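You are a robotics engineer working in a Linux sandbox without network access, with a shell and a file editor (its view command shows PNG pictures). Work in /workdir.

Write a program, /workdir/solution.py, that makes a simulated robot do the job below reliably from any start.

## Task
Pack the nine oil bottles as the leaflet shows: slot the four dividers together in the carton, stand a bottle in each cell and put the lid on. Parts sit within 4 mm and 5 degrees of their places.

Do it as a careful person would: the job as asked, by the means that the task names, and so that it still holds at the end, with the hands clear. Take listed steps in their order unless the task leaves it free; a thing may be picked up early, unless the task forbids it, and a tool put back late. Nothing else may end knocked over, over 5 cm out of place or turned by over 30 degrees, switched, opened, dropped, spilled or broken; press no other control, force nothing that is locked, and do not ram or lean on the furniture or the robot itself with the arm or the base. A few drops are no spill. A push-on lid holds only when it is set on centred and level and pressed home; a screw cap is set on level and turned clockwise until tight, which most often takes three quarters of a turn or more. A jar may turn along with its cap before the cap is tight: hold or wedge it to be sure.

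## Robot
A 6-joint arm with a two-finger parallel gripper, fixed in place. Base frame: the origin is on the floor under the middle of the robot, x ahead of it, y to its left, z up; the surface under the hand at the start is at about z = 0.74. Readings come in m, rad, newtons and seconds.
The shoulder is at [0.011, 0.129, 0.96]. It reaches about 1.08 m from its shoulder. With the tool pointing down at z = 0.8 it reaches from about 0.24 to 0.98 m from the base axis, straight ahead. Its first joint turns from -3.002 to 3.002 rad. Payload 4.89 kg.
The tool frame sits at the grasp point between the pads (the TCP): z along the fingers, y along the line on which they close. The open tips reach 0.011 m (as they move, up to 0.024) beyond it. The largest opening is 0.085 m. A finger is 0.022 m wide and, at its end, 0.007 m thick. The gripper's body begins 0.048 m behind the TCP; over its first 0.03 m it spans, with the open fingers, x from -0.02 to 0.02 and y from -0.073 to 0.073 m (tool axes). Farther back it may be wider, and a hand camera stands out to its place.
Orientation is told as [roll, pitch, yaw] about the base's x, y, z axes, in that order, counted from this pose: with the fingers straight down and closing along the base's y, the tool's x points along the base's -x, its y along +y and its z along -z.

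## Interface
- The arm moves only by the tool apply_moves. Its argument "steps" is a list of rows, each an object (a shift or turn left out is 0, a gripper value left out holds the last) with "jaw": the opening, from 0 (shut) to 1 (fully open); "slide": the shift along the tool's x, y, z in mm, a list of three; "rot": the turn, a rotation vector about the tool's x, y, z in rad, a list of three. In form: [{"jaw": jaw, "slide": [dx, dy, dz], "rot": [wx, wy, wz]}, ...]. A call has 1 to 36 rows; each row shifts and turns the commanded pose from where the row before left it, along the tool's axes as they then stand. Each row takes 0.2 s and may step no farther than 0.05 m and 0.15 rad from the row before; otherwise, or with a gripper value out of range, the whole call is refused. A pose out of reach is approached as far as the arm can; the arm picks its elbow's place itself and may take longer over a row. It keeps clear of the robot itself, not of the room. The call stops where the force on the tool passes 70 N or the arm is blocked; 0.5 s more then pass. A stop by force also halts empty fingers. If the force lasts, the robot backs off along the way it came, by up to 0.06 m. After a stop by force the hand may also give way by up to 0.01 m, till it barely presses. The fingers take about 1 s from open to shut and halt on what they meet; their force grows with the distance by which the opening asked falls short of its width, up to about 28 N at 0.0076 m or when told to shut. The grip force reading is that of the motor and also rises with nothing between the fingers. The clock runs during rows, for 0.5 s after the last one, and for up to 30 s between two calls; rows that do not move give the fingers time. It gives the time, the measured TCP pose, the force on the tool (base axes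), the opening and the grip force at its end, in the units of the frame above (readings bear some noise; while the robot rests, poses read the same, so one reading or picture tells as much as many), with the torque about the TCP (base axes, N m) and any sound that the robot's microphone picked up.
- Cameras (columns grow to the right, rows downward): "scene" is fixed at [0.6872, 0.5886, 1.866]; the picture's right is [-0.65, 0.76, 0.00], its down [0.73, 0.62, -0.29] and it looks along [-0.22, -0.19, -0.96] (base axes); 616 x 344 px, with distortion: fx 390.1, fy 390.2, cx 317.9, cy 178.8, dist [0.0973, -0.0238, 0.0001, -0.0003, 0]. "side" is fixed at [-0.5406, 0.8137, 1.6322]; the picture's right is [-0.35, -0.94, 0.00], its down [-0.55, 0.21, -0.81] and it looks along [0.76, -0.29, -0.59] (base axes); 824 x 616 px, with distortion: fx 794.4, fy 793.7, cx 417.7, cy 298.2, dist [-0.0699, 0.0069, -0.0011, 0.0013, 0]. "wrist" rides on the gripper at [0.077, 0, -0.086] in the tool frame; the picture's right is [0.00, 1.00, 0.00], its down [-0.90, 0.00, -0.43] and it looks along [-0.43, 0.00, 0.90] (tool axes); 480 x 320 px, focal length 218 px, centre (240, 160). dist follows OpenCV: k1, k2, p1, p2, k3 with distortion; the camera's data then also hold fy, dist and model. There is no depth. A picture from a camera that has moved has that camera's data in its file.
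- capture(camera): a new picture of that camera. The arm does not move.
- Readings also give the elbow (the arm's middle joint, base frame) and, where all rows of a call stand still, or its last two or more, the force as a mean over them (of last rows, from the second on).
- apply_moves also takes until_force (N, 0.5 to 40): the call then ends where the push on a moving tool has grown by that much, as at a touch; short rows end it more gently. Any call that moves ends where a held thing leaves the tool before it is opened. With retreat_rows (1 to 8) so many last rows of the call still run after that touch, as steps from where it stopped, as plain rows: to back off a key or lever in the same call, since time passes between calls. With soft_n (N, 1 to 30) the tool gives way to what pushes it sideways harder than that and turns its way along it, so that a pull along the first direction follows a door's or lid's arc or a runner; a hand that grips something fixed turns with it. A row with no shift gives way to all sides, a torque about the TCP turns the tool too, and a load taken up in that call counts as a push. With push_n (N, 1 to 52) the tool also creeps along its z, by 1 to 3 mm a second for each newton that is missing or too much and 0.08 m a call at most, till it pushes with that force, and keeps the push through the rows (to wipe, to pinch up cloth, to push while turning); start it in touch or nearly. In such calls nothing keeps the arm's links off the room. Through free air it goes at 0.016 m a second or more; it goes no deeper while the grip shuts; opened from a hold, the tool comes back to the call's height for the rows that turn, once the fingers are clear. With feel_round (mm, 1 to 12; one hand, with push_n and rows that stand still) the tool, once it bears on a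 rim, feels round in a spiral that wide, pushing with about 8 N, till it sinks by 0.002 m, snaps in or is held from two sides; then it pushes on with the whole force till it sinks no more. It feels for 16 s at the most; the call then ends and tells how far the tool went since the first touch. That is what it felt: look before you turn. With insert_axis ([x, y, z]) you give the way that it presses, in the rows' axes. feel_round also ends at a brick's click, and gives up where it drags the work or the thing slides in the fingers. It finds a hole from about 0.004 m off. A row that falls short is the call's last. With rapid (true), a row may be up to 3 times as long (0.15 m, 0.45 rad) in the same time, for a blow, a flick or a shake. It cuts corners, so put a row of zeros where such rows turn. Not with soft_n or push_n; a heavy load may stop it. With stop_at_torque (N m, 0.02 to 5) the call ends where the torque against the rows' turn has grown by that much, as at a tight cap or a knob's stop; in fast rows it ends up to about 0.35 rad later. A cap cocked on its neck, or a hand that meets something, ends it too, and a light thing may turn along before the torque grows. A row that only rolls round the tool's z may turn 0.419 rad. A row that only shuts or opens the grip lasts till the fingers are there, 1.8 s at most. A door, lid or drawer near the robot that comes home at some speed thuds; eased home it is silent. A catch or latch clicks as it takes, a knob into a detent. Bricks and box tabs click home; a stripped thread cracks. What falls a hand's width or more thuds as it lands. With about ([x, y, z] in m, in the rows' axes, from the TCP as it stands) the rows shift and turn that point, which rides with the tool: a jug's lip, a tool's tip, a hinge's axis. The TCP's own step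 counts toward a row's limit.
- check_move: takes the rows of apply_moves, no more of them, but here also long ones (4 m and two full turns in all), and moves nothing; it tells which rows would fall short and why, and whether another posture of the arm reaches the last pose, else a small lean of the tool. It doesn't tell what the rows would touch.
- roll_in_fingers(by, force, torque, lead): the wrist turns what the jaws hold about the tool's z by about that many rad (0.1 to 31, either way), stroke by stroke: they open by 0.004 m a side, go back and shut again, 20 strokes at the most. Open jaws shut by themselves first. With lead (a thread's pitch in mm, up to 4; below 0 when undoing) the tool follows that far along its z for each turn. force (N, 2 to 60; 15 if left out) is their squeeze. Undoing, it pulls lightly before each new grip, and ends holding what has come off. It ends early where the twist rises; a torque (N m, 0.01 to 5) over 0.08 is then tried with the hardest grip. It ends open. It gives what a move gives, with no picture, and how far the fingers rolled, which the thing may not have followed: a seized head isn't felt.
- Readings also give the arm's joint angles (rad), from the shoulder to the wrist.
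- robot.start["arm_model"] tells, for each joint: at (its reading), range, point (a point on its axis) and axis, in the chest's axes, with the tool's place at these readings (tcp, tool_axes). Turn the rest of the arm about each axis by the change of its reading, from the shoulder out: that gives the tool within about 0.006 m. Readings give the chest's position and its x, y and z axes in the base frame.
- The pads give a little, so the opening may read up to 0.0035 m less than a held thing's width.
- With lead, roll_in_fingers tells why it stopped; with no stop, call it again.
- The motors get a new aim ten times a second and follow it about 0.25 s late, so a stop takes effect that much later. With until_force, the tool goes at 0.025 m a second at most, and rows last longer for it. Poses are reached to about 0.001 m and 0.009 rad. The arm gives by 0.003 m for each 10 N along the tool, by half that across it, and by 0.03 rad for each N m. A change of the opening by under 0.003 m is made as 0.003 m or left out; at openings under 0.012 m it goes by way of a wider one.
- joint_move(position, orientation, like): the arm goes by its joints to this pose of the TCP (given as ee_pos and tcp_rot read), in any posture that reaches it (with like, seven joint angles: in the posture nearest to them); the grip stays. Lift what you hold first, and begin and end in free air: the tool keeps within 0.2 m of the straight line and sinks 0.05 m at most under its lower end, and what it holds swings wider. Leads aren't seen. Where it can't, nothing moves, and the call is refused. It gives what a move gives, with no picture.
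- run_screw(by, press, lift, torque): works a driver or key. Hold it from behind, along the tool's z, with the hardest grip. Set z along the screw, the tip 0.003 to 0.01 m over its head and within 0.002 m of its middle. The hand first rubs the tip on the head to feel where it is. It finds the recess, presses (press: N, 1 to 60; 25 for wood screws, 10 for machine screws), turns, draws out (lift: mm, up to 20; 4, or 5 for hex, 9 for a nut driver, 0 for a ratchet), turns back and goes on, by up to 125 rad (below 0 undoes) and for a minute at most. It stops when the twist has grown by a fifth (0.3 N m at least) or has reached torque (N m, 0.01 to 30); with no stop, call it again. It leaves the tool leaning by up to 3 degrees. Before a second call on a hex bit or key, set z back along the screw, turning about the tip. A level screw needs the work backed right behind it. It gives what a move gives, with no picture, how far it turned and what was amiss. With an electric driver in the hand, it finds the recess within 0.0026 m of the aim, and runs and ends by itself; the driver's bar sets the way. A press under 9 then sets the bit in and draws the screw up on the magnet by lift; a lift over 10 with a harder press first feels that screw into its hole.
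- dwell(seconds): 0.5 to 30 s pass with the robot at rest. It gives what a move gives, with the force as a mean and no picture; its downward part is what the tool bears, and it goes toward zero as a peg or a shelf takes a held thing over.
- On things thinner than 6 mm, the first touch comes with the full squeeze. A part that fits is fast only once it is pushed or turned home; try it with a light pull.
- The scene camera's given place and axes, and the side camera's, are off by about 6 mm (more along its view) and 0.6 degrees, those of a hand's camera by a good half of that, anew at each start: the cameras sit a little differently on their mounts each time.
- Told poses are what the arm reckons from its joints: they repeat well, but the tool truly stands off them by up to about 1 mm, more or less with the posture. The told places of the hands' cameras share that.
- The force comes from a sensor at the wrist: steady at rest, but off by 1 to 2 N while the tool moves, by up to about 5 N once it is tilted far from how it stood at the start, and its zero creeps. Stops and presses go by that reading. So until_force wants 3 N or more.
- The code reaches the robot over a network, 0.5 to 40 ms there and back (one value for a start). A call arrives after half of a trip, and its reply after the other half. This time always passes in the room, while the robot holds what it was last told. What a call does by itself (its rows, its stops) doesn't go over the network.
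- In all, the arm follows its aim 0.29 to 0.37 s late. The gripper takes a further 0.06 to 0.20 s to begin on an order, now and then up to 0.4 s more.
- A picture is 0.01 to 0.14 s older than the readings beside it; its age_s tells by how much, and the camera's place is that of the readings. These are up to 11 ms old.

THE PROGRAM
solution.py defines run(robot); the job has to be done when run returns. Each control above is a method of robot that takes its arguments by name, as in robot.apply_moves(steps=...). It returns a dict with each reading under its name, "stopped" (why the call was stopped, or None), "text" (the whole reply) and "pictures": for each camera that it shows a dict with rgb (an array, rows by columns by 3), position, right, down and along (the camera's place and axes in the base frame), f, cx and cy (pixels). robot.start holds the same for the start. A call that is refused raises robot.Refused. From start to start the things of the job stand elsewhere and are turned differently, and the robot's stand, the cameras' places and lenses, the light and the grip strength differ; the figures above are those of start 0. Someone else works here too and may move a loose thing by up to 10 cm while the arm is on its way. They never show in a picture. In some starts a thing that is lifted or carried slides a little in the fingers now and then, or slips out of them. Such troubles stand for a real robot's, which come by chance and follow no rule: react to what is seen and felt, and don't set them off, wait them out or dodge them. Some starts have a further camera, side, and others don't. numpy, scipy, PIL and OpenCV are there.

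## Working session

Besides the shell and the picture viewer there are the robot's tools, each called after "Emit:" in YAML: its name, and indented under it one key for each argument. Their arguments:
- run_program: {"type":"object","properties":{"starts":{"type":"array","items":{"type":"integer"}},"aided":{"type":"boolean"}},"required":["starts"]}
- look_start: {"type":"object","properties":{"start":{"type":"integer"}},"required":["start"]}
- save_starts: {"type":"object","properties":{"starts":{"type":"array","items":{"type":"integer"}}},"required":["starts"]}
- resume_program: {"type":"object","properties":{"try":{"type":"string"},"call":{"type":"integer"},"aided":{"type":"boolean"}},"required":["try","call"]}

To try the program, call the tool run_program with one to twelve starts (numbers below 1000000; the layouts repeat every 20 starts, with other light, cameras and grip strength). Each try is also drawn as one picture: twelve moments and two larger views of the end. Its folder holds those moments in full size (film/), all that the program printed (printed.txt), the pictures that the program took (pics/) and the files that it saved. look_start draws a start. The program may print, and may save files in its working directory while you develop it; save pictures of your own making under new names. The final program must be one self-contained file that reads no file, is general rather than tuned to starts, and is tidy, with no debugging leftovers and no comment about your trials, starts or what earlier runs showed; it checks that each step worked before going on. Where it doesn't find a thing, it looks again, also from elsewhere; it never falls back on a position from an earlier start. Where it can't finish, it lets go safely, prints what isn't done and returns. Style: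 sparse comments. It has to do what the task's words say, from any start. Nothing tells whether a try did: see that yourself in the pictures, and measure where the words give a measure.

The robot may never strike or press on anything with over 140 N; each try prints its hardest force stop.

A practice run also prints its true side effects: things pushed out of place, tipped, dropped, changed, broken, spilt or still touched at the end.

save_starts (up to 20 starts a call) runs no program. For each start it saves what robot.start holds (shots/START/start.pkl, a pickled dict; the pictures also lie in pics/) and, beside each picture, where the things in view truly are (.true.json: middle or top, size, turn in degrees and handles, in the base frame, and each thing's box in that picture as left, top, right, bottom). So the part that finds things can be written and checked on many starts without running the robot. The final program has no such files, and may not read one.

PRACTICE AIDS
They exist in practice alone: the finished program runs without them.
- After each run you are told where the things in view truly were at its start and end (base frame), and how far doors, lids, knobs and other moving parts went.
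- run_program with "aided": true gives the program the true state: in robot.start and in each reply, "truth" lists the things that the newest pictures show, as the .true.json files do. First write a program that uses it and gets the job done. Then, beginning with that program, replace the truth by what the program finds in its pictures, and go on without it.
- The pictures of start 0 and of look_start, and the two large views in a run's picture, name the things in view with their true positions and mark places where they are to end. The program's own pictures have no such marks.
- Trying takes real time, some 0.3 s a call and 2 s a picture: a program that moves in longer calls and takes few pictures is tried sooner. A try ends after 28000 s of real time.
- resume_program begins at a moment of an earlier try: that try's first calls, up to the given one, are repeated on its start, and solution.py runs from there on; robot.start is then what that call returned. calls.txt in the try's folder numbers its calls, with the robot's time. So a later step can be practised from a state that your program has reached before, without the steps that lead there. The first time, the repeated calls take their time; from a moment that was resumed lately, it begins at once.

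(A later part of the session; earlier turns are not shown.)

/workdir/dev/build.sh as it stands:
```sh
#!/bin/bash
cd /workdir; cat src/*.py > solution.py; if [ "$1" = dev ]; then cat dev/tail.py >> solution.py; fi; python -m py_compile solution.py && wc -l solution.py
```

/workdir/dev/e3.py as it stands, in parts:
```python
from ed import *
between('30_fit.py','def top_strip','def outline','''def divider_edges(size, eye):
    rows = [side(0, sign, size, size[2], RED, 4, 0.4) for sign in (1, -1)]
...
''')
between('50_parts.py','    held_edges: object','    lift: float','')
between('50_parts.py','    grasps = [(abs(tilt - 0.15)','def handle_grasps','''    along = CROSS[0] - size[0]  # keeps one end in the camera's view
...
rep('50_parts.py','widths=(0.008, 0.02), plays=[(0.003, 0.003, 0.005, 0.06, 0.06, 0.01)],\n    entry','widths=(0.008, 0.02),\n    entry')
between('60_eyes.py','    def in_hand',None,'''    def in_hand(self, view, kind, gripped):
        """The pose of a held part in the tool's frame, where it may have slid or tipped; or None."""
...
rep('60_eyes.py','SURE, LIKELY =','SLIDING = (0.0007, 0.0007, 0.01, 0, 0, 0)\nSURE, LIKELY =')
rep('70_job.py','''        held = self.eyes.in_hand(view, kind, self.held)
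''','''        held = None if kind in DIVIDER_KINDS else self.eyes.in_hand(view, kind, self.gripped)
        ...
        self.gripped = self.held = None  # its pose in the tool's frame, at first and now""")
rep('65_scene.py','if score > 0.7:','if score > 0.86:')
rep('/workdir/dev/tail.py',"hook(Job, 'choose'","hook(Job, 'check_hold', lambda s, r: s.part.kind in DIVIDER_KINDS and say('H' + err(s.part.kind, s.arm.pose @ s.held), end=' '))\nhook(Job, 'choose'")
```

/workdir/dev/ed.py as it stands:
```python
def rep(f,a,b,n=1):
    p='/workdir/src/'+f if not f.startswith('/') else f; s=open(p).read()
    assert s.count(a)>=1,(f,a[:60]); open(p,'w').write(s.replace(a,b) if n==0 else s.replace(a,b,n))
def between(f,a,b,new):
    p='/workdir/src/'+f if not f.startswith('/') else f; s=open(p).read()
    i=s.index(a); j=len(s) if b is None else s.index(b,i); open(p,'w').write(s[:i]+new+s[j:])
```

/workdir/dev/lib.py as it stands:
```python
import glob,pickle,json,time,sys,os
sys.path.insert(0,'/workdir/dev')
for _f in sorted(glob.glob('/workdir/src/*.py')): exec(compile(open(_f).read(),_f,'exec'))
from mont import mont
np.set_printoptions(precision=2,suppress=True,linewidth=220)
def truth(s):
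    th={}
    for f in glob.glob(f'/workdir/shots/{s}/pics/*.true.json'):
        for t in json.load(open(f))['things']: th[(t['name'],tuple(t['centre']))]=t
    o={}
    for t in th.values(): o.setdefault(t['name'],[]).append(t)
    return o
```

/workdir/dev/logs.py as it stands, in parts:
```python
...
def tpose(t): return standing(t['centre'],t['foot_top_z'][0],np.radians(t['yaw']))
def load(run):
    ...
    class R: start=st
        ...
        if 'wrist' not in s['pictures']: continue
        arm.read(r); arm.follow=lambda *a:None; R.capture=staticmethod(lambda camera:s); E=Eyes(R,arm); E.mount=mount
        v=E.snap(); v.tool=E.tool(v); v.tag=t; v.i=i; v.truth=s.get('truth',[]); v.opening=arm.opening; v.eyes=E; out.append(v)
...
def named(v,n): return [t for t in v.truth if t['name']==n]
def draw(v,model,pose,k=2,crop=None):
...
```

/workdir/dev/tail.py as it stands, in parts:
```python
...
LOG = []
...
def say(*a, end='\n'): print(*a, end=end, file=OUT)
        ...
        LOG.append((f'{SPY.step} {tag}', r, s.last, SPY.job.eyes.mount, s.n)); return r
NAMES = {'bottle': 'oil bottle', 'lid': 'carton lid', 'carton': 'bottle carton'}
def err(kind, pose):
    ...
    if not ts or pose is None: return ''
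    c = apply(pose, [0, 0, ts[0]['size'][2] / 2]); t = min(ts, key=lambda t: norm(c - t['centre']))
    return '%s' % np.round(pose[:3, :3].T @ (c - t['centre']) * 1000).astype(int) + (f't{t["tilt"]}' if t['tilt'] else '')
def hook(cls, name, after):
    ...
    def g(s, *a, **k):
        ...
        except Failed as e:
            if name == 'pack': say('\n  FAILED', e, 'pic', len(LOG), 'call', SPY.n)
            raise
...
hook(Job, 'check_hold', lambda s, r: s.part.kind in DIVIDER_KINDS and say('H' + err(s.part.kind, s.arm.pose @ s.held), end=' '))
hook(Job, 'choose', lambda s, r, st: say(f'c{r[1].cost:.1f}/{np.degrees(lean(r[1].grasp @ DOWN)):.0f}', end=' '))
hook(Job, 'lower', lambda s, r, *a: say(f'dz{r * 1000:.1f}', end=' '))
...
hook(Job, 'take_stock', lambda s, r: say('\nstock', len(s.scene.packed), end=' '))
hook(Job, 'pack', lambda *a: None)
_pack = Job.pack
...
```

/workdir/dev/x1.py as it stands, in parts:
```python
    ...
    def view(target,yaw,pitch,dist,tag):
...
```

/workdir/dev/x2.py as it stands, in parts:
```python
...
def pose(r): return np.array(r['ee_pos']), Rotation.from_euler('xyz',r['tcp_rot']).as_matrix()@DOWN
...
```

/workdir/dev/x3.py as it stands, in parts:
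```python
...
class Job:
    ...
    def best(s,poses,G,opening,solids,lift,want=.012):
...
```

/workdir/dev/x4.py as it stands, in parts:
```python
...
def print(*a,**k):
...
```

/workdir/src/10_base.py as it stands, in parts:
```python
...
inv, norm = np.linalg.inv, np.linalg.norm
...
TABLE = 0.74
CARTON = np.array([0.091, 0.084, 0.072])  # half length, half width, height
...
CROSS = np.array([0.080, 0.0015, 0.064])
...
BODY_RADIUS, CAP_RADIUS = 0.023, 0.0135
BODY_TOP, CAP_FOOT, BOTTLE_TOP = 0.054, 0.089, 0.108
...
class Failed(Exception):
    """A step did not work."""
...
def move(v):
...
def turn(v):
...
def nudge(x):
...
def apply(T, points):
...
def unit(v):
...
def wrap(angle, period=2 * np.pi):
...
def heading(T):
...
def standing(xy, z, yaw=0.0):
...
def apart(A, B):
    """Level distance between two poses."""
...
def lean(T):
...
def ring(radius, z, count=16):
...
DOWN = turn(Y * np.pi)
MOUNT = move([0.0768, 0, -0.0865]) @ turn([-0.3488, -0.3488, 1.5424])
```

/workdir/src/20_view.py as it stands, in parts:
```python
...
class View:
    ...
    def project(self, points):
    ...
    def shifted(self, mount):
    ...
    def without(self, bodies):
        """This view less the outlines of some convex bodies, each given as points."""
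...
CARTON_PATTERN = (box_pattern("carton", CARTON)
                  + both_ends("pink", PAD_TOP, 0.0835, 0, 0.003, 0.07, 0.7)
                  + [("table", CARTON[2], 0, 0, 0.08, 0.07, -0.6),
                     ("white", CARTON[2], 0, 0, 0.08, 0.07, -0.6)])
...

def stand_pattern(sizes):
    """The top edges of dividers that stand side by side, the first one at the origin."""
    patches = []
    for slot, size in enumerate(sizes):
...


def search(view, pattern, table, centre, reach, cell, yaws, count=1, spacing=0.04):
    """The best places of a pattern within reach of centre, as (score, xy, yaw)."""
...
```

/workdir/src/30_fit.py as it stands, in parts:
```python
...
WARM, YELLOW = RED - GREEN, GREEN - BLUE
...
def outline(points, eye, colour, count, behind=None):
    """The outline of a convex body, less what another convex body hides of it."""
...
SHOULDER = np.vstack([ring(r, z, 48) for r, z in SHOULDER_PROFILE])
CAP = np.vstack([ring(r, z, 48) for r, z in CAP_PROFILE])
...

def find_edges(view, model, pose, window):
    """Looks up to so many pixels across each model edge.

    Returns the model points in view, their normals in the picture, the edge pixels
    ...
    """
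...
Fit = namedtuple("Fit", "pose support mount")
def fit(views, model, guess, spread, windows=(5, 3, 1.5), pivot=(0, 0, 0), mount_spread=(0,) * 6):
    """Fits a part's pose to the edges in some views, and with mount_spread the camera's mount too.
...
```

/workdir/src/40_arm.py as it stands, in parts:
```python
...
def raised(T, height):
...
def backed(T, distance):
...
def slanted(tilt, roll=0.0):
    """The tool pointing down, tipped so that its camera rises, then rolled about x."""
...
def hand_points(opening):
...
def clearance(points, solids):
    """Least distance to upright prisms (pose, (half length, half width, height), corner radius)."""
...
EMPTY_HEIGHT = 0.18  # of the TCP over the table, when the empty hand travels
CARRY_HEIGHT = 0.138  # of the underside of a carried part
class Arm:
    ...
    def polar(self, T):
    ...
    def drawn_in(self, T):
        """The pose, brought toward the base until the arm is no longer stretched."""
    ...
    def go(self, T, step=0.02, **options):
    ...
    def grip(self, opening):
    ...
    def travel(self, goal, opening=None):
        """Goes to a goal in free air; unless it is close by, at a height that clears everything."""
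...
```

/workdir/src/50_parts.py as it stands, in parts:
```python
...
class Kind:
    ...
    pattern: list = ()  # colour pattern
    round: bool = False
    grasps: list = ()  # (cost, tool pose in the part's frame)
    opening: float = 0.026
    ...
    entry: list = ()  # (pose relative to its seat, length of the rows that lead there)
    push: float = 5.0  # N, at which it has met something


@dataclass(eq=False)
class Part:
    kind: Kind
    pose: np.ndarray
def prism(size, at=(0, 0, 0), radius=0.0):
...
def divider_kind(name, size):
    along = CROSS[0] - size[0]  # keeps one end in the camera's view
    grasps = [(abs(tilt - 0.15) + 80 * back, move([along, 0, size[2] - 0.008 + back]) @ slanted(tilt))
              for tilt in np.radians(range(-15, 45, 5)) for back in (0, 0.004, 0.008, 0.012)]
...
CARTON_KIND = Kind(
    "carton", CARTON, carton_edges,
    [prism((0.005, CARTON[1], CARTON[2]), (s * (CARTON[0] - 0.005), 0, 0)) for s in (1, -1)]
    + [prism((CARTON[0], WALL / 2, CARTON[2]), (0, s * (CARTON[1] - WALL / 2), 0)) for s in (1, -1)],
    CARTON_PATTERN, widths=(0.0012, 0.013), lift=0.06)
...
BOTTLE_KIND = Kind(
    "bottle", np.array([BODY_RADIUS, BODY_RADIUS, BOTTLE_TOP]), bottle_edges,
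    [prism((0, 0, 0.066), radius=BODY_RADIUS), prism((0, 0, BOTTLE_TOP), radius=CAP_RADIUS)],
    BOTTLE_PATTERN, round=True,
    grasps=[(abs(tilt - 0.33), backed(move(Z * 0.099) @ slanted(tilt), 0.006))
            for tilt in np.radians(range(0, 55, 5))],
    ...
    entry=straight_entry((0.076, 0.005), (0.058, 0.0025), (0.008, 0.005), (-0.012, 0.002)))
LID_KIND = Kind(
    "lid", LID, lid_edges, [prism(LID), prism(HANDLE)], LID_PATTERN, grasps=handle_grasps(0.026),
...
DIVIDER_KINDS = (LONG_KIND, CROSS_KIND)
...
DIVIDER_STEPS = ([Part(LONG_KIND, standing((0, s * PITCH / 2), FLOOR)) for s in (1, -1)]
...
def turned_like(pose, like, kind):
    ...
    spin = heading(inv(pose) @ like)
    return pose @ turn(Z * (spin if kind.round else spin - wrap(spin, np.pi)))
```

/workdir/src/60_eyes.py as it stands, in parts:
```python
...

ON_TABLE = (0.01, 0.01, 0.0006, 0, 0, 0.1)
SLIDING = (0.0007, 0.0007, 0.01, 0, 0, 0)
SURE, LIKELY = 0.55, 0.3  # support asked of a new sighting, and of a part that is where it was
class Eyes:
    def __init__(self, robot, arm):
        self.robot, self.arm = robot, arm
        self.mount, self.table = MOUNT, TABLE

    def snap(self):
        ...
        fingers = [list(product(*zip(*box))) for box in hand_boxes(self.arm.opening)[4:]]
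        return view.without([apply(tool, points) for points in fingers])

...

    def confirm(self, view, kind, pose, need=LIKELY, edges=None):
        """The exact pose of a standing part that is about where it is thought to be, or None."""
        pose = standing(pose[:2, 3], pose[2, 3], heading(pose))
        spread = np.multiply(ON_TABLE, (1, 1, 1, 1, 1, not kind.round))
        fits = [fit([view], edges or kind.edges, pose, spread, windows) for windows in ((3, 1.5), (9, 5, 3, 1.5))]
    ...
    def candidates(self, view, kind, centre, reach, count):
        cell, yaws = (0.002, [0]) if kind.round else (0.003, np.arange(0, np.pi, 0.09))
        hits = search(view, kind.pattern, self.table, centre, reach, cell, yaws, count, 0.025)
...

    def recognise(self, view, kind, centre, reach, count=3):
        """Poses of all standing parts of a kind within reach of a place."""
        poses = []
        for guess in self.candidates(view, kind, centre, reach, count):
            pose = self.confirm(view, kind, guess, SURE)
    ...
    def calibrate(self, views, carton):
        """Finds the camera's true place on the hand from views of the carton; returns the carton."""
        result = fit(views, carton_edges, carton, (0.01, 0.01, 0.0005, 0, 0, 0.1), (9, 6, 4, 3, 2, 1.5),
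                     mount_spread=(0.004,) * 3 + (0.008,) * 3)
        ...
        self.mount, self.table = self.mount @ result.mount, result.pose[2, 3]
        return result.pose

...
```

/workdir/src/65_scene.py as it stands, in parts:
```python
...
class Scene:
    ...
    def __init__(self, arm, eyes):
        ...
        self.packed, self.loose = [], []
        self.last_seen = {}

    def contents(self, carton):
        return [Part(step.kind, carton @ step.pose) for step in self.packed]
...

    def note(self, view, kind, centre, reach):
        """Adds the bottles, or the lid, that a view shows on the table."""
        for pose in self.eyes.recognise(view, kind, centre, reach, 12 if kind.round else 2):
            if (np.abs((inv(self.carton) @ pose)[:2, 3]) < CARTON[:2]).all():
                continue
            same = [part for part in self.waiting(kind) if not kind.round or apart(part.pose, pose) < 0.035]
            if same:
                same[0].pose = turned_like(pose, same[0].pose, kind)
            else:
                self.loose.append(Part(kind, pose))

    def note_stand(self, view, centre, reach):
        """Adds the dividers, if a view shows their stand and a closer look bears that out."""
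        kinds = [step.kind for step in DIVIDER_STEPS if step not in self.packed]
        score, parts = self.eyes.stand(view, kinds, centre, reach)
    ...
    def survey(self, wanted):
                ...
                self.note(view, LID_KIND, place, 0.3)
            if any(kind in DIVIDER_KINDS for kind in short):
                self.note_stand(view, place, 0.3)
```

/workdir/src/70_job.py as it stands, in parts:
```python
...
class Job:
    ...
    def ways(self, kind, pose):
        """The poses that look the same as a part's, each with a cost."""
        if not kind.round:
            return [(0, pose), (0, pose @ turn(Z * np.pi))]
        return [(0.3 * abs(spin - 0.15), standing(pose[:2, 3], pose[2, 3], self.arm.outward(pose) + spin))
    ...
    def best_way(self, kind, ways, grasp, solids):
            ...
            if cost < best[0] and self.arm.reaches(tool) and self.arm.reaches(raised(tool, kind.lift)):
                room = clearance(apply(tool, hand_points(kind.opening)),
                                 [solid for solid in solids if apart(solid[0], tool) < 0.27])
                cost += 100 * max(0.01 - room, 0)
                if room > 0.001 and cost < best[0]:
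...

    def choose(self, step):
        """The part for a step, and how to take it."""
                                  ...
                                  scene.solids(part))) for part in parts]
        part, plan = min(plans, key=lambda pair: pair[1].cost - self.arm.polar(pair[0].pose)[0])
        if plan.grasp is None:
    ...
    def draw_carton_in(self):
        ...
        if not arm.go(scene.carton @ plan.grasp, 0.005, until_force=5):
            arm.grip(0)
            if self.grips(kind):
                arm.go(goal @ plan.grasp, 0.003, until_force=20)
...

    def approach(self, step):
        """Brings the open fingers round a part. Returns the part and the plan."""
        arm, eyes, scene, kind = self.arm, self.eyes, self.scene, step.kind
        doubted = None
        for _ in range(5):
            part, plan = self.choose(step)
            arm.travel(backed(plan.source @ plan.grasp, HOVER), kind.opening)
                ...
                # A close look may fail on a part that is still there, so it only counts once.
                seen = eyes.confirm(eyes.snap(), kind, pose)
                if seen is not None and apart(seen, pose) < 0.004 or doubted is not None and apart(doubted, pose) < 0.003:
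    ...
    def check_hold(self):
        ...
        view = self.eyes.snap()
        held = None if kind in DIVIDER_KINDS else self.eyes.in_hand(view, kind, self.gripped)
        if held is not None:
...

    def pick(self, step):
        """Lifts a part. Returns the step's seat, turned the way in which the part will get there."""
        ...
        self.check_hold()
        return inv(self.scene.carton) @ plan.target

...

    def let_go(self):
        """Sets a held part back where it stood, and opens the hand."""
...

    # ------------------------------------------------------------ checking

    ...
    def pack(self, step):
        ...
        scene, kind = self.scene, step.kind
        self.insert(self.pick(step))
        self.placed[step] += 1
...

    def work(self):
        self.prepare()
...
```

View /workdir/v/a.png

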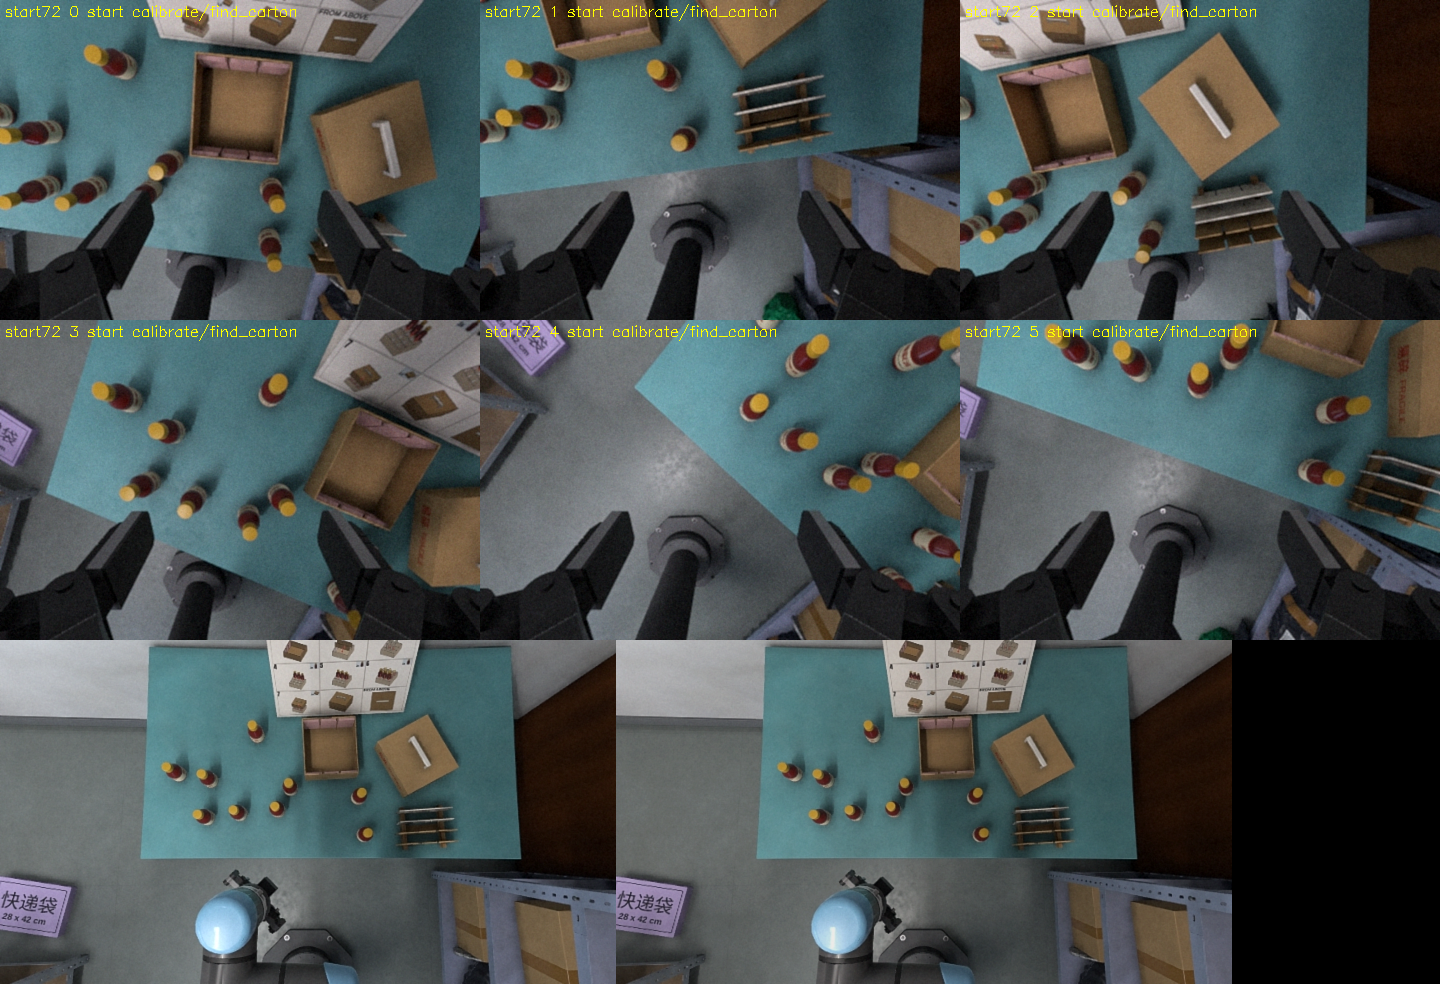

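```bash
cd /workdir/dev; cat > t20.py <<'E'
from logs import *
vs=load('016_start72')
for v in vs[:4]:
    t=named(v,'bottle carton')
    if not t: continue
    C=tpose(t[0]); E=v.eyes
    print(v.i,[(round(s,2),np.round(xy-C[:2,3],3),round(np.degrees(wrap(y-heading(C),np.pi)))) for s,xy,y in search(v,CARTON_PATTERN,TABLE,C[:2,3],.3,.003,np.arange(0,np.pi,.09),2,.025)])
    for g in E.candidates(v,CARTON_KIND,C[:2,3],.3,1)+[C]:
        for sp in (ON_TABLE,(.01,.01,.01,0,0,.1),(.01,.01,.0029,0,0,.1)):
            print('  ',[(round(f.support,2),np.round((f.pose-C)[:3,3]*1000)) for f in [fit([v],carton_edges,g,sp,w) for w in ((3,1.5),(9,5,3,1.5))]])
E
python t20.py
```

```text
0 [(1.23, array([0.  , 0.01]), -2), (0.57, array([ 0.18, -0.2 ]), 24)]
   [(np.float64(0.42), array([3., 8., 1.])), (np.float64(0.32), array([4., 9., 2.]))]
   [(np.float64(0.72), array([4., 9., 9.])), (np.float64(0.72), array([4., 9., 9.]))]
   [(np.float64(0.78), array([4., 9., 9.])), (np.float64(0.78), array([4., 9., 9.]))]
   [(np.float64(0.27), array([-2.,  2.,  1.])), (np.float64(0.34), array([4., 8., 2.]))]
   [(np.float64(0.26), array([-2.,  2.,  7.])), (np.float64(0.72), array([4., 9., 9.]))]
   [(np.float64(0.28), array([-2.,  2.,  6.])), (np.float64(0.78), array([4., 9., 9.]))]
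1 [(0.45, array([0.01, 0.01]), -2), (0.34, array([-0.01,  0.03]), -2)]
   [(np.float64(0.58), array([ 4., 14.,  0.])), (np.float64(0.58), array([ 4., 14.,  0.]))]
   [(np.float64(0.76), array([5., 9., 8.])), (np.float64(0.76), array([5., 9., 8.]))]
   [(np.float64(0.89), array([ 5., 10.,  6.])), (np.float64(0.89), array([ 5., 10.,  6.]))]
   [(np.float64(0.27), array([-3.,  1.,  0.])), (np.float64(0.29), array([-13.,  -4.,   0.]))]
   [(np.float64(0.18), array([-2.,  4., -8.])), (np.float64(0.31), array([-11.,  -9.,   8.]))]
   [(np.float64(0.18), array([-1.,  2., -3.])), (np.float64(0.35), array([-11.,  -8.,   6.]))]
2 [(1.32, array([0.  , 0.01]), -2), (1.07, array([ 0.02, -0.01]), 4)]
   [(np.float64(0.41), array([ 3., 10.,  2.])), (np.float64(0.54), array([ 5., 12.,  1.]))]
   [(np.float64(0.81), array([6., 8., 8.])), (np.float64(0.78), array([6., 8., 8.]))]
   [(np.float64(0.88), array([6., 8., 8.])), (np.float64(0.85), array([6., 8., 8.]))]
   [(np.float64(0.21), array([-4.,  3.,  1.])), (np.float64(0.5), array([ 4., 10.,  3.]))]
   [(np.float64(0.19), array([-2.,  1.,  5.])), (np.float64(0.81), array([6., 8., 8.]))]
   [(np.float64(0.19), array([-3.,  1.,  4.])), (np.float64(0.86), array([6., 8., 8.]))]
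3 [(1.36, array([0.01, 0.01]), -2), (1.11, array([-0.01,  0.03]), -2)]
   [(np.float64(0.43), array([4., 7., 0.])), (np.float64(0.33), array([5., 8., 1.]))]
   [(np.float64(0.65), array([ 2., 11., 10.])), (np.float64(0.66), array([ 2., 11., 10.]))]
   [(np.float64(0.78), array([ 2., 10.,  9.])), (np.float64(0.78), array([ 2., 10.,  9.]))]
   [(np.float64(0.25), array([-1.,  1.,  0.])), (np.float64(0.4), array([5., 7., 1.]))]
   [(np.float64(0.2), array([-6.,  2.,  9.])), (np.float64(0.66), array([ 2., 11., 10.]))]
   [(np.float64(0.21), array([-5.,  2.,  8.])), (np.float64(0.78), array([ 2., 10.,  9.]))]
```

```bash
cd /workdir/dev; cat > t21.py <<'E'
from logs import *
rng=np.random.default_rng(0); R={}
LOOSE=(.01,.01,.006,0,0,.1)
def joint(vs,C,w,ms=(0.005,)*3+(0.008,)*3): return fit(vs,carton_edges,C,(0.01,0.01,0.0005,0,0,0.1),w,mount_spread=ms)
def twostage(vs,C):
    A=[];b=[]
    for v in vs:
        E=v.eyes; best=None
        for g in [C]+[turned_like(p,C,CARTON_KIND) for p in E.candidates(v,CARTON_KIND,C[:2,3],.03,1)]:
            f=fit([v],carton_edges,g,LOOSE,(9,5,3,1.5))
            if best is None or f.support>best.support: best=f
        if best.support>.5: A.append(np.c_[np.eye(3)[:,:2],-v.pose[:3,:3]]); b.append(best.pose[:3,3]-Z*TABLE)
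    A=np.vstack(A+[np.c_[np.zeros((3,2)),np.eye(3)*.2]]); b=np.concatenate(b+[np.zeros(3)]); x=np.linalg.lstsq(A,b,rcond=None)[0]
    f=joint([v.shifted(move(x[2:])) for v in vs],standing(x[:2],TABLE,heading(C)),(6,4,3,2,1.5)); return Fit(f.pose,f.support,move(x[2:])@f.mount)
for d in sorted(glob.glob('/workdir/runs/01[56]_*'))[::2]:
    run=os.path.basename(d); vs=[v for v in load(run) if 'calibrate' in v.tag][:5]
    if run.endswith('72'): continue
    T=tpose(named(vs[0],'bottle carton')[0]); ref=joint(vs,T,(9,6,4,3,2,1.5))
    for k in range(5):
        e=np.r_[unit(rng.normal(size=3))*rng.uniform(.010,.016),rng.normal(size=3)*.007]
        ws=[v.shifted(ref.mount@nudge(e)) for v in vs]
        g=ws[0].eyes.candidates(ws[0],CARTON_KIND,T[:2,3],.1,1)[0]
        f0=max([fit(ws[:1],carton_edges,g,LOOSE,w) for w in ((3,1.5),(9,5,3,1.5))],key=lambda f:f.support); R.setdefault('first',[]).append((f0.support,0))
        C=standing(f0.pose[:2,3],TABLE,heading(f0.pose))
        for nm,fn in (('9',lambda:joint(ws,C,(9,6,4,3,2,1.5))),('16',lambda:joint(ws,C,(16,12,9,6,4,3,2,1.5))),('24',lambda:joint(ws,C,(24,16,12,9,6,4,3,2,1.5))),('two',lambda:twostage(ws,C))):
            f=fn(); R.setdefault(nm,[]).append((f.support,norm((nudge(e)@f.mount)[:3,3])*1000))
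for k,r in R.items(): r=np.array(r); print(k,len(r),np.sort(r[:,0])[:6],np.sort(r[:,1])[-6:],np.median(r[:,1]))
E
python t21.py
```

```text
first 55 [0.69 0.71 0.71 0.72 0.72 0.73] [0. 0. 0. 0. 0. 0.] 0.0
9 55 [0.45 0.47 0.48 0.51 0.52 0.54] [13.65 14.1  14.98 15.11 16.97 19.8 ] 6.735601767011741
16 55 [0.58 0.65 0.66 0.68 0.69 0.69] [ 6.88  6.94  7.59  8.16 10.94 12.9 ] 0.11150307909937962
24 55 [0.84 0.84 0.84 0.84 0.85 0.86] [0.18 0.22 0.26 0.26 0.28 0.34] 0.094006957512861
two 55 [0.84 0.84 0.84 0.85 0.85 0.86] [0.18 0.22 0.23 0.24 0.25 0.33] 0.07131558394882495
```

```bash
cd /workdir/dev; cat > e4.py <<'E'
from ed import *
# calibration
rep('60_eyes.py','''ON_TABLE = (0.01, 0.01, 0.0006, 0, 0, 0.1)
''','''# How far a part may be shifted and turned from where it is thought to be.
UNCALIBRATED = (0.01, 0.01, 0.006, 0, 0, 0.1)
ON_TABLE = (0.01, 0.01, 0.0006, 0, 0, 0.1)
BETWEEN_FINGERS = (0.002, 0.005, 0.0006, 0, 0, 0.02)
''')
rep('60_eyes.py','self.mount, self.table = MOUNT, TABLE','self.mount, self.table, self.spread = MOUNT, TABLE, UNCALIBRATED')
rep('60_eyes.py','need=LIKELY, edges=None):','need=LIKELY, edges=None, spread=None):')
rep('60_eyes.py','np.multiply(ON_TABLE, (1','np.multiply(spread or self.spread, (1')
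between('60_eyes.py','        result = fit(views, carton_edges','        return result.pose','''        result = fit(views, carton_edges, carton, ON_TABLE, (24, 16, 12, 9, 6, 4, 3, 2, 1.5),
                     mount_spread=(0.005,) * 3 + (0.008,) * 3)
        if result.support < 0.65:
            return None
        self.mount, self.table, self.spread = self.mount @ result.mount, result.pose[2, 3], ON_TABLE
''')
rep('70_job.py','seen = eyes.confirm(eyes.snap(), kind, pose)','seen = eyes.confirm(eyes.snap(), kind, pose, spread=BETWEEN_FINGERS)')
rep('/workdir/dev/tail.py','need=LIKELY, edges=None):','need=LIKELY, **k):')
rep('50_parts.py',"    along = CROSS[0] - size[0]  # keeps one end in the camera's view\n",'')
rep('50_parts.py','move([along, 0, size[2] - 0.008 + back])','move(Z * (size[2] - 0.008 + back))')
rep('/workdir/dev/logs.py','E.mount=mount','E.mount=mount; E.spread=ON_TABLE')
E
python e4.py; python show.py 3 1 016_start73:37,38,74,75,76,77,78
```

```text
(no output)
```

View /workdir/v/a.png

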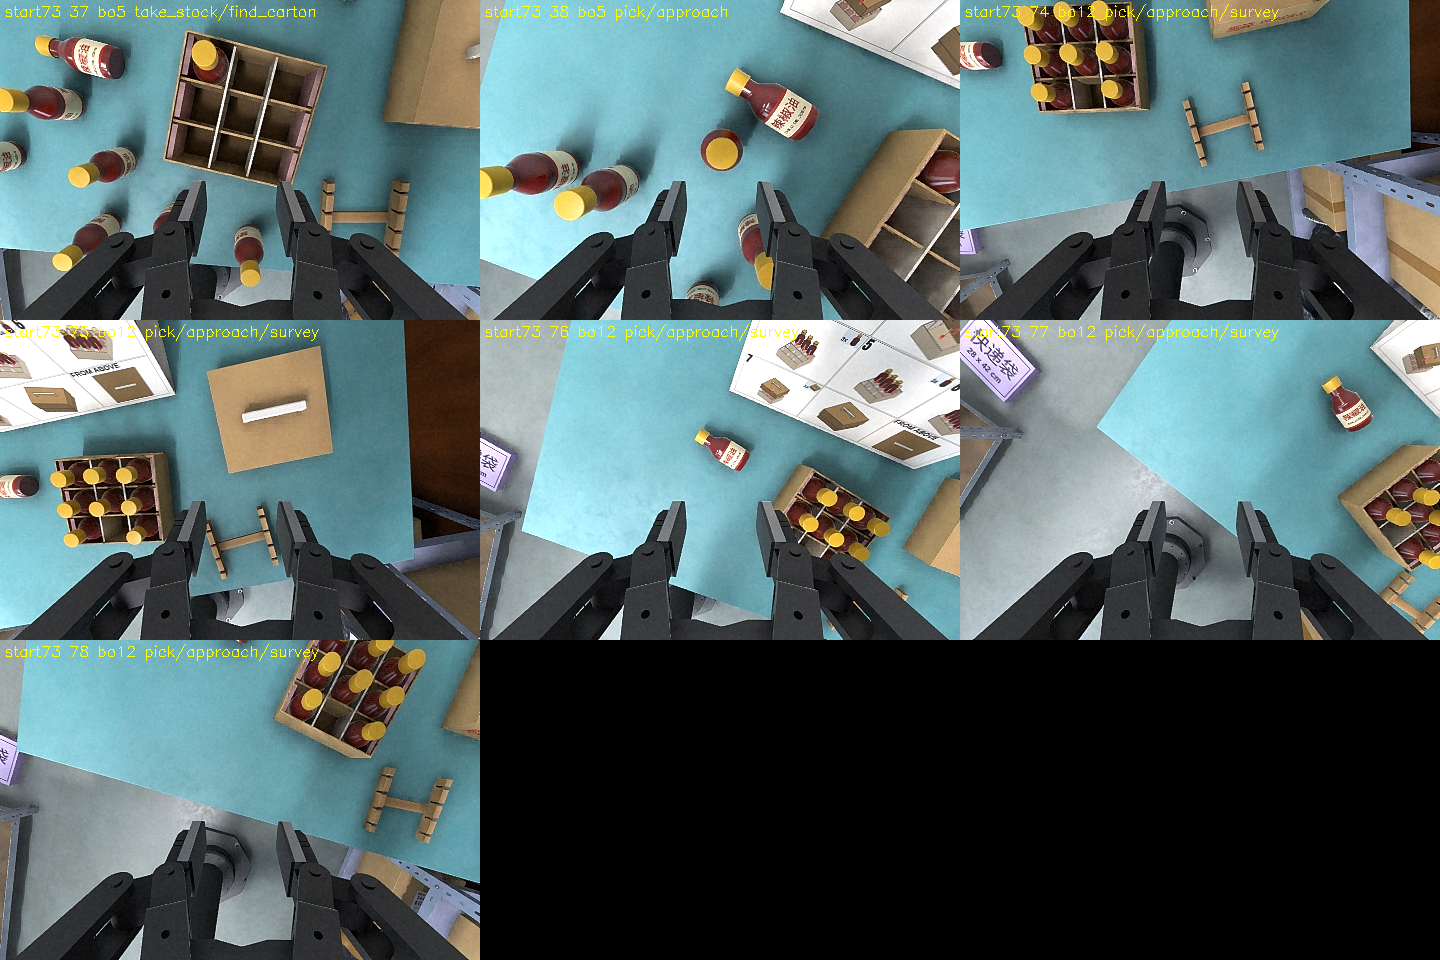

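```bash
cd /workdir/dev; cat > e5.py <<'E'
from ed import *
rep('10_base.py','MOUNT = move','LAID = move([BOTTLE_TOP / 2, 0, BODY_RADIUS]) @ turn(-Y * np.pi / 2)  # a bottle in the frame of a fallen one\nMOUNT = move')
rep('20_view.py','''

def stand_pattern''','''
FALLEN_PATTERN = [("yellow", 0.028, -0.0445, 0, 0.007, 0.009, 0.5),
                  ("red", 0.032, -0.012, 0, 0.008, 0.01, 0.3),
                  ("table", 0.03, 0.027, 0, 0.024, 0.02, -0.8),
                  ("table", 0.023, 0.02, 0.033, 0.03, 0.003, 0.1),
                  ("table", 0.023, 0.02, -0.033, 0.03, 0.003, 0.1)]


def stand_pattern''')
rep('30_fit.py','''

def find_edges''','''

def fallen_edges(eye):
    body, neck = np.r_[ring(BODY_RADIUS, 0.001, 48), SHOULDER], np.r_[ring(CAP_RADIUS, 0.066), CAP]
    return np.vstack([outline(apply(LAID, CAP), eye, YELLOW, 30),
                      outline(apply(LAID, body), eye, WARM, 60, behind=apply(LAID, neck))])


def find_edges''')
rep('50_parts.py','    round: bool = False\n','    period: float = np.pi  # the turn after which it looks the same; 0 if it is round\n')
rep('50_parts.py','''    push: float = 5.0  # N, at which it has met something
''','''    push: float = 5.0  # N, at which it has met something

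    @property
    def round(self):
        return not self.period
''')
rep('50_parts.py','BOTTLE_PATTERN, round=True,','BOTTLE_PATTERN, period=0,')
rep('50_parts.py','LID_KIND = Kind(','''FALLEN_KIND = Kind(
    "fallen bottle", np.array([BOTTLE_TOP / 2, BODY_RADIUS, 2 * BODY_RADIUS]), fallen_edges,
    [prism((BOTTLE_TOP / 2, BODY_RADIUS, 2 * BODY_RADIUS))], FALLEN_PATTERN, period=2 * np.pi,
    grasps=[(abs(tilt - 1.05), backed(LAID @ move(Z * 0.04) @ slanted(tilt) @ turn(Z * flip), 0.006))
            for tilt in np.radians(range(45, 140, 5)) for flip in (0, np.pi)],
    opening=0.064, widths=(0.04, 0.05), lift=0.1)
LID_KIND = Kind(''')
rep('50_parts.py','spin - wrap(spin, np.pi)','spin - wrap(spin, kind.period)')
rep('60_eyes.py','np.arange(0, np.pi, 0.09)','np.arange(0, kind.period, 0.09)')
E
python e5.py; cat > t22.py <<'E'
from logs import *
K=FALLEN_KIND; ims=[]
for run in sys.argv[1:]:
  for v in load(run):
    ts=[t for t in named(v,'oil bottle') if t['centre'][2]<.77]
    if not('survey' in v.tag or 'stock' in v.tag) or v.i>82: continue
    c=v.pose[:3,3]+v.pose[:3,2]*(TABLE-v.pose[2,3])/v.pose[2,2]; t0=time.time()
    hs=search(v,K.pattern,TABLE,c[:2],.4,.003,np.arange(0,6.28,.09),3,.025); dt=time.time()-t0; o=[]
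    for s,xy,yaw in hs:
        f=max([fit([v],K.edges,standing(xy,v.eyes.table,yaw),ON_TABLE,w) for w in ((3,1.5),(9,5,3,1.5))],key=lambda f:f.support)
        e=min([norm(f.pose[:2,3]-t['centre'][:2]) for t in ts]+[1])*1000; o.append('%.2f/%.2f/%.0f'%(s,f.support,e))
        if e<10 and len(ims)<4: u=v.project(f.pose[:3,3]+Z*.023).astype(int)*4; ims.append(np.pad(draw(v,K.edges,f.pose,4),((200,200),(200,200),(0,0)))[u[1]:u[1]+400,u[0]:u[0]+400])
    print(v.i,len(ts),o,'%.1f'%dt,[ (t['yaw'],t['tilt']) for t in ts][:1])
cv2.imwrite('/workdir/v/a.png',np.hstack(ims))
E
python t22.py 016_start73
```

```text
5 0 ['0.97/0.45/1000', '0.91/0.49/1000', '0.78/0.35/1000'] 0.2 []
6 0 ['0.69/0.16/1000', '0.65/0.00/1000', '0.60/0.27/1000'] 0.2 []
7 0 ['0.86/0.71/1000', '0.59/0.20/1000', '0.48/0.01/1000'] 0.2 []
8 0 ['0.84/0.36/1000', '0.67/0.39/1000', '0.60/1.00/1000'] 0.2 []
9 0 ['0.91/0.29/1000', '0.67/0.21/1000', '0.64/0.21/1000'] 0.2 []
37 1 ['0.91/0.50/101', '0.88/0.30/168', '0.82/0.72/1'] 0.2 [(-145.0, 90)]
73 1 ['0.90/0.26/305', '0.89/0.66/1', '0.87/0.43/249'] 0.2 [(-145.0, 90)]
74 1 ['0.86/0.15/206', '0.84/0.16/298', '0.81/0.27/177'] 0.2 [(-145.0, 90)]
75 1 ['0.87/0.25/243', '0.87/0.19/176', '0.84/0.23/208'] 0.2 [(-145.0, 90)]
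76 1 ['0.89/0.30/280', '0.85/0.93/1', '0.82/0.09/198'] 0.2 [(-145.0, 90)]
77 1 ['0.84/0.83/1', '0.78/0.02/219', '0.70/0.15/237'] 0.2 [(-145.0, 90)]
78 1 ['0.86/0.14/194', '0.81/0.09/310', '0.80/0.08/317'] 0.2 [(-145.0, 90)]
79 1 ['0.87/0.12/168', '0.85/0.72/1', '0.83/0.17/301'] 0.2 [(-145.0, 90)]
80 1 ['0.89/0.25/305', '0.89/0.72/1', '0.87/0.37/248'] 0.2 [(-145.0, 90)]
81 1 ['0.87/0.20/204', '0.83/0.16/297', '0.82/0.08/300'] 0.2 [(-145.0, 90)]
82 1 ['0.87/0.25/244', '0.87/0.21/176', '0.84/0.23/208'] 0.2 [(-145.0, 90)]
```

View /workdir/v/a.png

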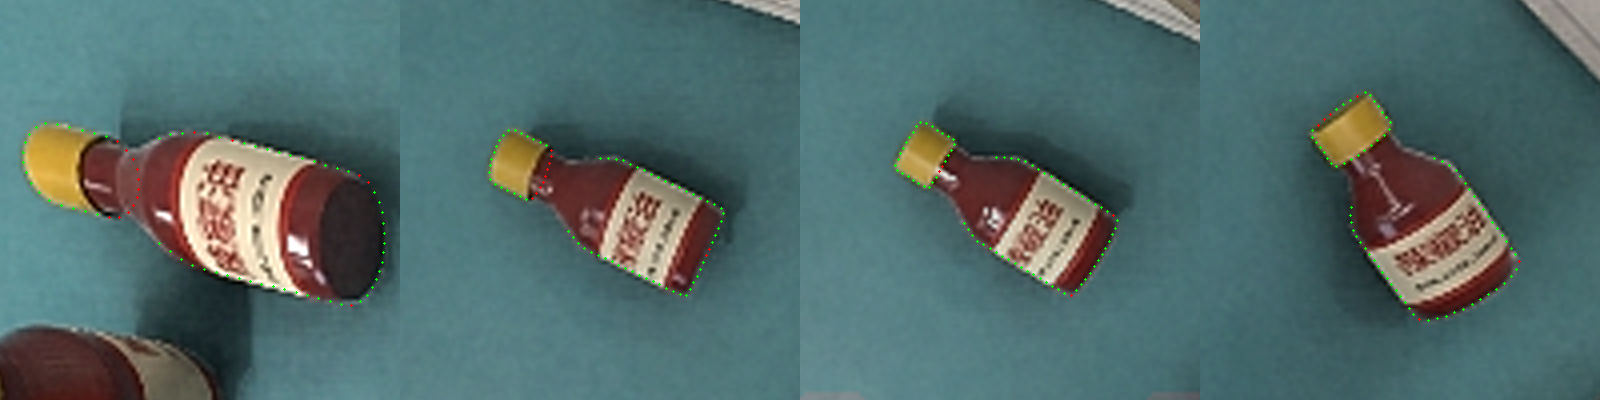

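```bash
cd /workdir/dev; cat > e6.py <<'E'
from ed import *
rep('60_eyes.py','def recognise(self, view, kind, centre, reach, count=3):','def recognise(self, view, kind, centre, reach):')
rep('60_eyes.py','for guess in self.candidates(view, kind, centre, reach, count):','for guess in self.candidates(view, kind, centre, reach, 2 if kind is LID_KIND else 12):')
rep('60_eyes.py','"""Poses of all standing parts','"""Poses of all parts')
rep('65_scene.py','        self.last_seen = {}\n','        self.last_seen = {}\n        self.spots = []  # where bottles have stood\n')
between('65_scene.py','    def note(self','    def note_stand','''    def note(self, view, kind, centre, reach):
        """Adds the parts of a kind that a view shows on the table."""
        for pose in self.eyes.recognise(view, kind, centre, reach):
            if (np.abs((inv(self.carton) @ pose)[:2, 3]) < CARTON[:2]).all():
                continue
            same = [part for part in self.waiting(kind) if kind is LID_KIND or apart(part.pose, pose) < 0.035]
            if same:
                same[0].pose = turned_like(pose, same[0].pose, kind)
            else:
                self.loose.append(Part(kind, pose))
                if kind is BOTTLE_KIND:
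                    self.spots.append(pose)

''')
rep('65_scene.py','''            if any(kind in DIVIDER_KINDS for kind in short):''','''            if FALLEN_KIND in short:
                self.note(view.without(bodies_of(self.contents(self.carton))), FALLEN_KIND, place, 0.4)
            if any(kind in DIVIDER_KINDS for kind in short):''')
rep('70_job.py','''        if not kind.round:
            return [(0, pose), (0, pose @ turn(Z * np.pi))]''','''        if not kind.round:
            return [(0, pose @ turn(Z * spin)) for spin in np.arange(0, 2 * np.pi, kind.period)]''')
between('70_job.py','                room = clearance(apply(tool','                cost += 100','''                hand = apply(tool, hand_points(kind.opening))
                room = min(clearance(hand, [solid for solid in solids if apart(solid[0], tool) < 0.3]),
                           hand[:, 2].min() - self.eyes.table)
''')
between('70_job.py','    def choose(self','        part, plan = min(plans','''    def choose(self, kind, targets):
        """A part for one of some targets, and how to take it."""
        scene = self.scene
        if not scene.waiting(kind):
            scene.survey({kind: 1})
        if not scene.waiting(kind):
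            raise Failed(f"no {kind.name} was found")
        parts = ([part for part in scene.waiting(kind) if apart(part.pose, targets[0][1]) < 0.02]
                 or scene.waiting(kind)[:1 if kind in DIVIDER_KINDS else None])
        plans = [(part, self.plan(kind, kind.grasps, self.ways(kind, part.pose), targets, scene.solids(part)))
                 for part in parts]
''')
rep('70_job.py','def approach(self, step):','def approach(self, kind, targets):')
rep('70_job.py','arm, eyes, scene, kind = self.arm, self.eyes, self.scene, step.kind\n        doubted','arm, eyes, scene = self.arm, self.eyes, self.scene\n        doubted')
rep('70_job.py','part, plan = self.choose(step)','part, plan = self.choose(kind, targets)')
between('70_job.py','        held = None if kind in DIVIDER_KINDS','        return view.without','''        held = self.eyes.in_hand(view, kind, self.gripped) if kind in (BOTTLE_KIND, LID_KIND) else None
        if held is not None:
            self.held = held
        self.arm.safe_height = self.eyes.table + max(CARRY_HEIGHT + inv(self.held)[2, 3], EMPTY_HEIGHT)
''')
between('70_job.py','    def pick(self, step)','        arm.grip(0)\n        self.part,','''    def pick(self, kind, targets):
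        """Lifts a part. Returns the target that it can be taken to."""
        arm = self.arm
        part, plan = self.approach(kind, targets)
''')
rep('70_job.py','        return inv(self.scene.carton) @ plan.target','        return plan.target')
rep('70_job.py','        self.insert(self.pick(step))','        target = self.pick(kind, self.ways(kind, scene.carton @ step.pose))\n        self.insert(inv(scene.carton) @ target)')
between('70_job.py','    def let_go(self)','    # ------------------------------------------------------------ checking','''    def set_down(self, pose):
        arm, tool = self.arm, pose @ inv(self.held)
        arm.travel(arm.drawn_in(raised(tool, self.part.kind.lift)))
        for height, step in ((0.08, 0.005), (0.03, 0.005), (-0.025, 0.0025)):
            if arm.go(raised(tool, height), step, until_force=5):
                break

    def let_go(self):
        """Sets a held part back where it stood, and opens the hand."""
        part, arm = self.part, self.arm
        if part is None:
            return
        if self.grips(part.kind) and (arm.pose @ self.held)[2, 3] > part.pose[2, 3] + 0.005:
            self.set_down(part.pose)
        self.release(HOVER if arm.pose[2, 3] < self.eyes.table + 0.13 else 0.005)
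        self.scene.forget(part)

    def stand_up(self):
        """Stands a fallen bottle on a free spot; one that lies awkwardly is first laid there with its cap inward."""
        scene = self.scene
        spots = sorted(scene.spots, key=lambda spot: abs(self.arm.polar(spot)[0] - 0.65)
                       + 10 * max(0.12 - clearance(spot[None, :3, 3], scene.solids()), 0))[:3]
        targets = [(cost, pose @ inv(LAID)) for spot in spots for cost, pose in self.ways(BOTTLE_KIND, spot)]
        targets += [(3, standing(spot[:2, 3], spot[2, 3], self.arm.polar(spot)[1] + 0.2)) for spot in spots]
        target = self.pick(FALLEN_KIND, targets)
        self.set_down(target)
        self.release()
        scene.last_seen[BOTTLE_KIND] = scene.last_seen[FALLEN_KIND] = target[:2, 3]

''')
between('70_job.py','    def work(self)','\n\ndef run','''    def advance(self):
        scene = self.scene
        if self.todo == [LID_STEP]:
            self.take_stock()
        step = self.todo[0]
        if step.kind is BOTTLE_KIND and not scene.waiting(BOTTLE_KIND):
            scene.survey({BOTTLE_KIND: 1})
            if not scene.waiting(BOTTLE_KIND):
                self.stand_up()
                return
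        self.draw_carton_in()
        self.pack(step)

    def work(self):
        self.prepare()
        attempts, trouble = Counter(), Failed("a part would not stay in its place")
        while self.todo:
            attempts[len(self.todo)] += 1
            if attempts[len(self.todo)] > 8:
                raise trouble
            try:
                self.advance()
            except Failed as failure:
                trouble = failure
                self.let_go()
                self.take_stock()
''')
rep('/workdir/dev/tail.py',"hook(Job, 'choose', lambda s, r, st:","hook(Job, 'choose', lambda s, r, *a:")
rep('/workdir/dev/tail.py',"if name == 'pack': say","if name == 'advance': say")
rep('/workdir/dev/tail.py',"hook(Job, 'pack', lambda *a: None)","""hook(Job, 'advance', lambda *a: None)
_su = Job.stand_up
def su(s): SPY.step = 'up'; say(f'\\nup@{len(LOG)}/{SPY.n}', end=' '); return _su(s)
Job.stand_up = su""")
rep('/workdir/dev/tail.py',"NAMES = {","NAMES = {'fallen bottle': 'oil bottle', ")
rep('/workdir/dev/tail.py',"c = apply(pose, [0, 0, ts[0]['size'][2] / 2])","c = apply(pose, [0, 0, .023 if kind is FALLEN_KIND else ts[0]['size'][2] / 2])")
E
python e6.py; cd ..; dev/build.sh dev; cd dev; cat > t23.py <<'E'
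from lib import *
rng=np.random.default_rng(1); res=Counter(); T=[]
for s in range(20):
    st=pickle.load(open(f'/workdir/shots/{s}/start.pkl','rb')); th=truth(s)
    class R: start=st
    J=Job(R); sc=J.scene; tp=lambda t:standing(t['centre'],TABLE,np.radians(t['yaw']))
    sc.carton=tp(th['bottle carton'][0]); sc.packed=DIVIDER_STEPS+BOTTLE_STEPS[:8]; sc.spots=[tp(t) for t in th['oil bottle']]; lid=Part(LID_KIND,tp(th['carton lid'][0]))
    for k in range(12):
        b=sc.spots[rng.integers(len(sc.spots))]; a=rng.uniform(0,6.28)
        P=standing(b[:2,3]+.07*np.array([np.cos(a),np.sin(a)]),TABLE,rng.uniform(0,6.28)); sc.loose=[lid]
        body=apply(P@LAID,np.r_[ring(.023,0),ring(.023,.05),CAP]); gap=clearance(body,sc.solids())
        if gap<0 or (np.abs((inv(sc.carton)@P)[:2,3])<CARTON[:2]).all(): continue
        sc.loose=[lid,Part(FALLEN_KIND,P)]
        out=[]
        def pick(kind,targets):
            part,plan=J.choose(kind,targets); out.append(plan); raise KeyError
        J.pick=pick; t0=time.time()
        try: J.stand_up()
        except KeyError: p=out[0]; r='up' if lean(p.target)>1 else 'lay'; res[r]+=1; T.append((p.cost,time.time()-t0))
        except Failed: res['none']+=1; print(s,'r%.2f gap%.0f cap%.0f'%(J.arm.polar(P)[0],gap*1000,np.degrees(wrap(heading(P)+np.pi-J.arm.polar(P)[1]))),end='; ')
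print(res,np.percentile(T,[50,90,100],axis=0))
E
python t23.py
```

```text
1437 solution.py
2 r0.93 gap28 cap103; 3 r0.83 gap3 cap3; 3 r0.93 gap123 cap-83; 4 r0.65 gap3 cap-137; 4 r0.95 gap82 cap-101; 8 r0.64 gap41 cap14; 8 r0.74 gap31 cap169; 8 r0.83 gap0 cap-89; 12 r0.98 gap26 cap60; 14 r0.94 gap160 cap91; 15 r0.85 gap6 cap-51; 18 r0.75 gap16 cap175; 19 r0.92 gap9 cap-48; 19 r0.99 gap111 cap83; Counter({'up': 185, 'lay': 17, 'none': 14}) [[0.27 0.06]
 [1.03 0.61]
 [4.72 2.56]]
```

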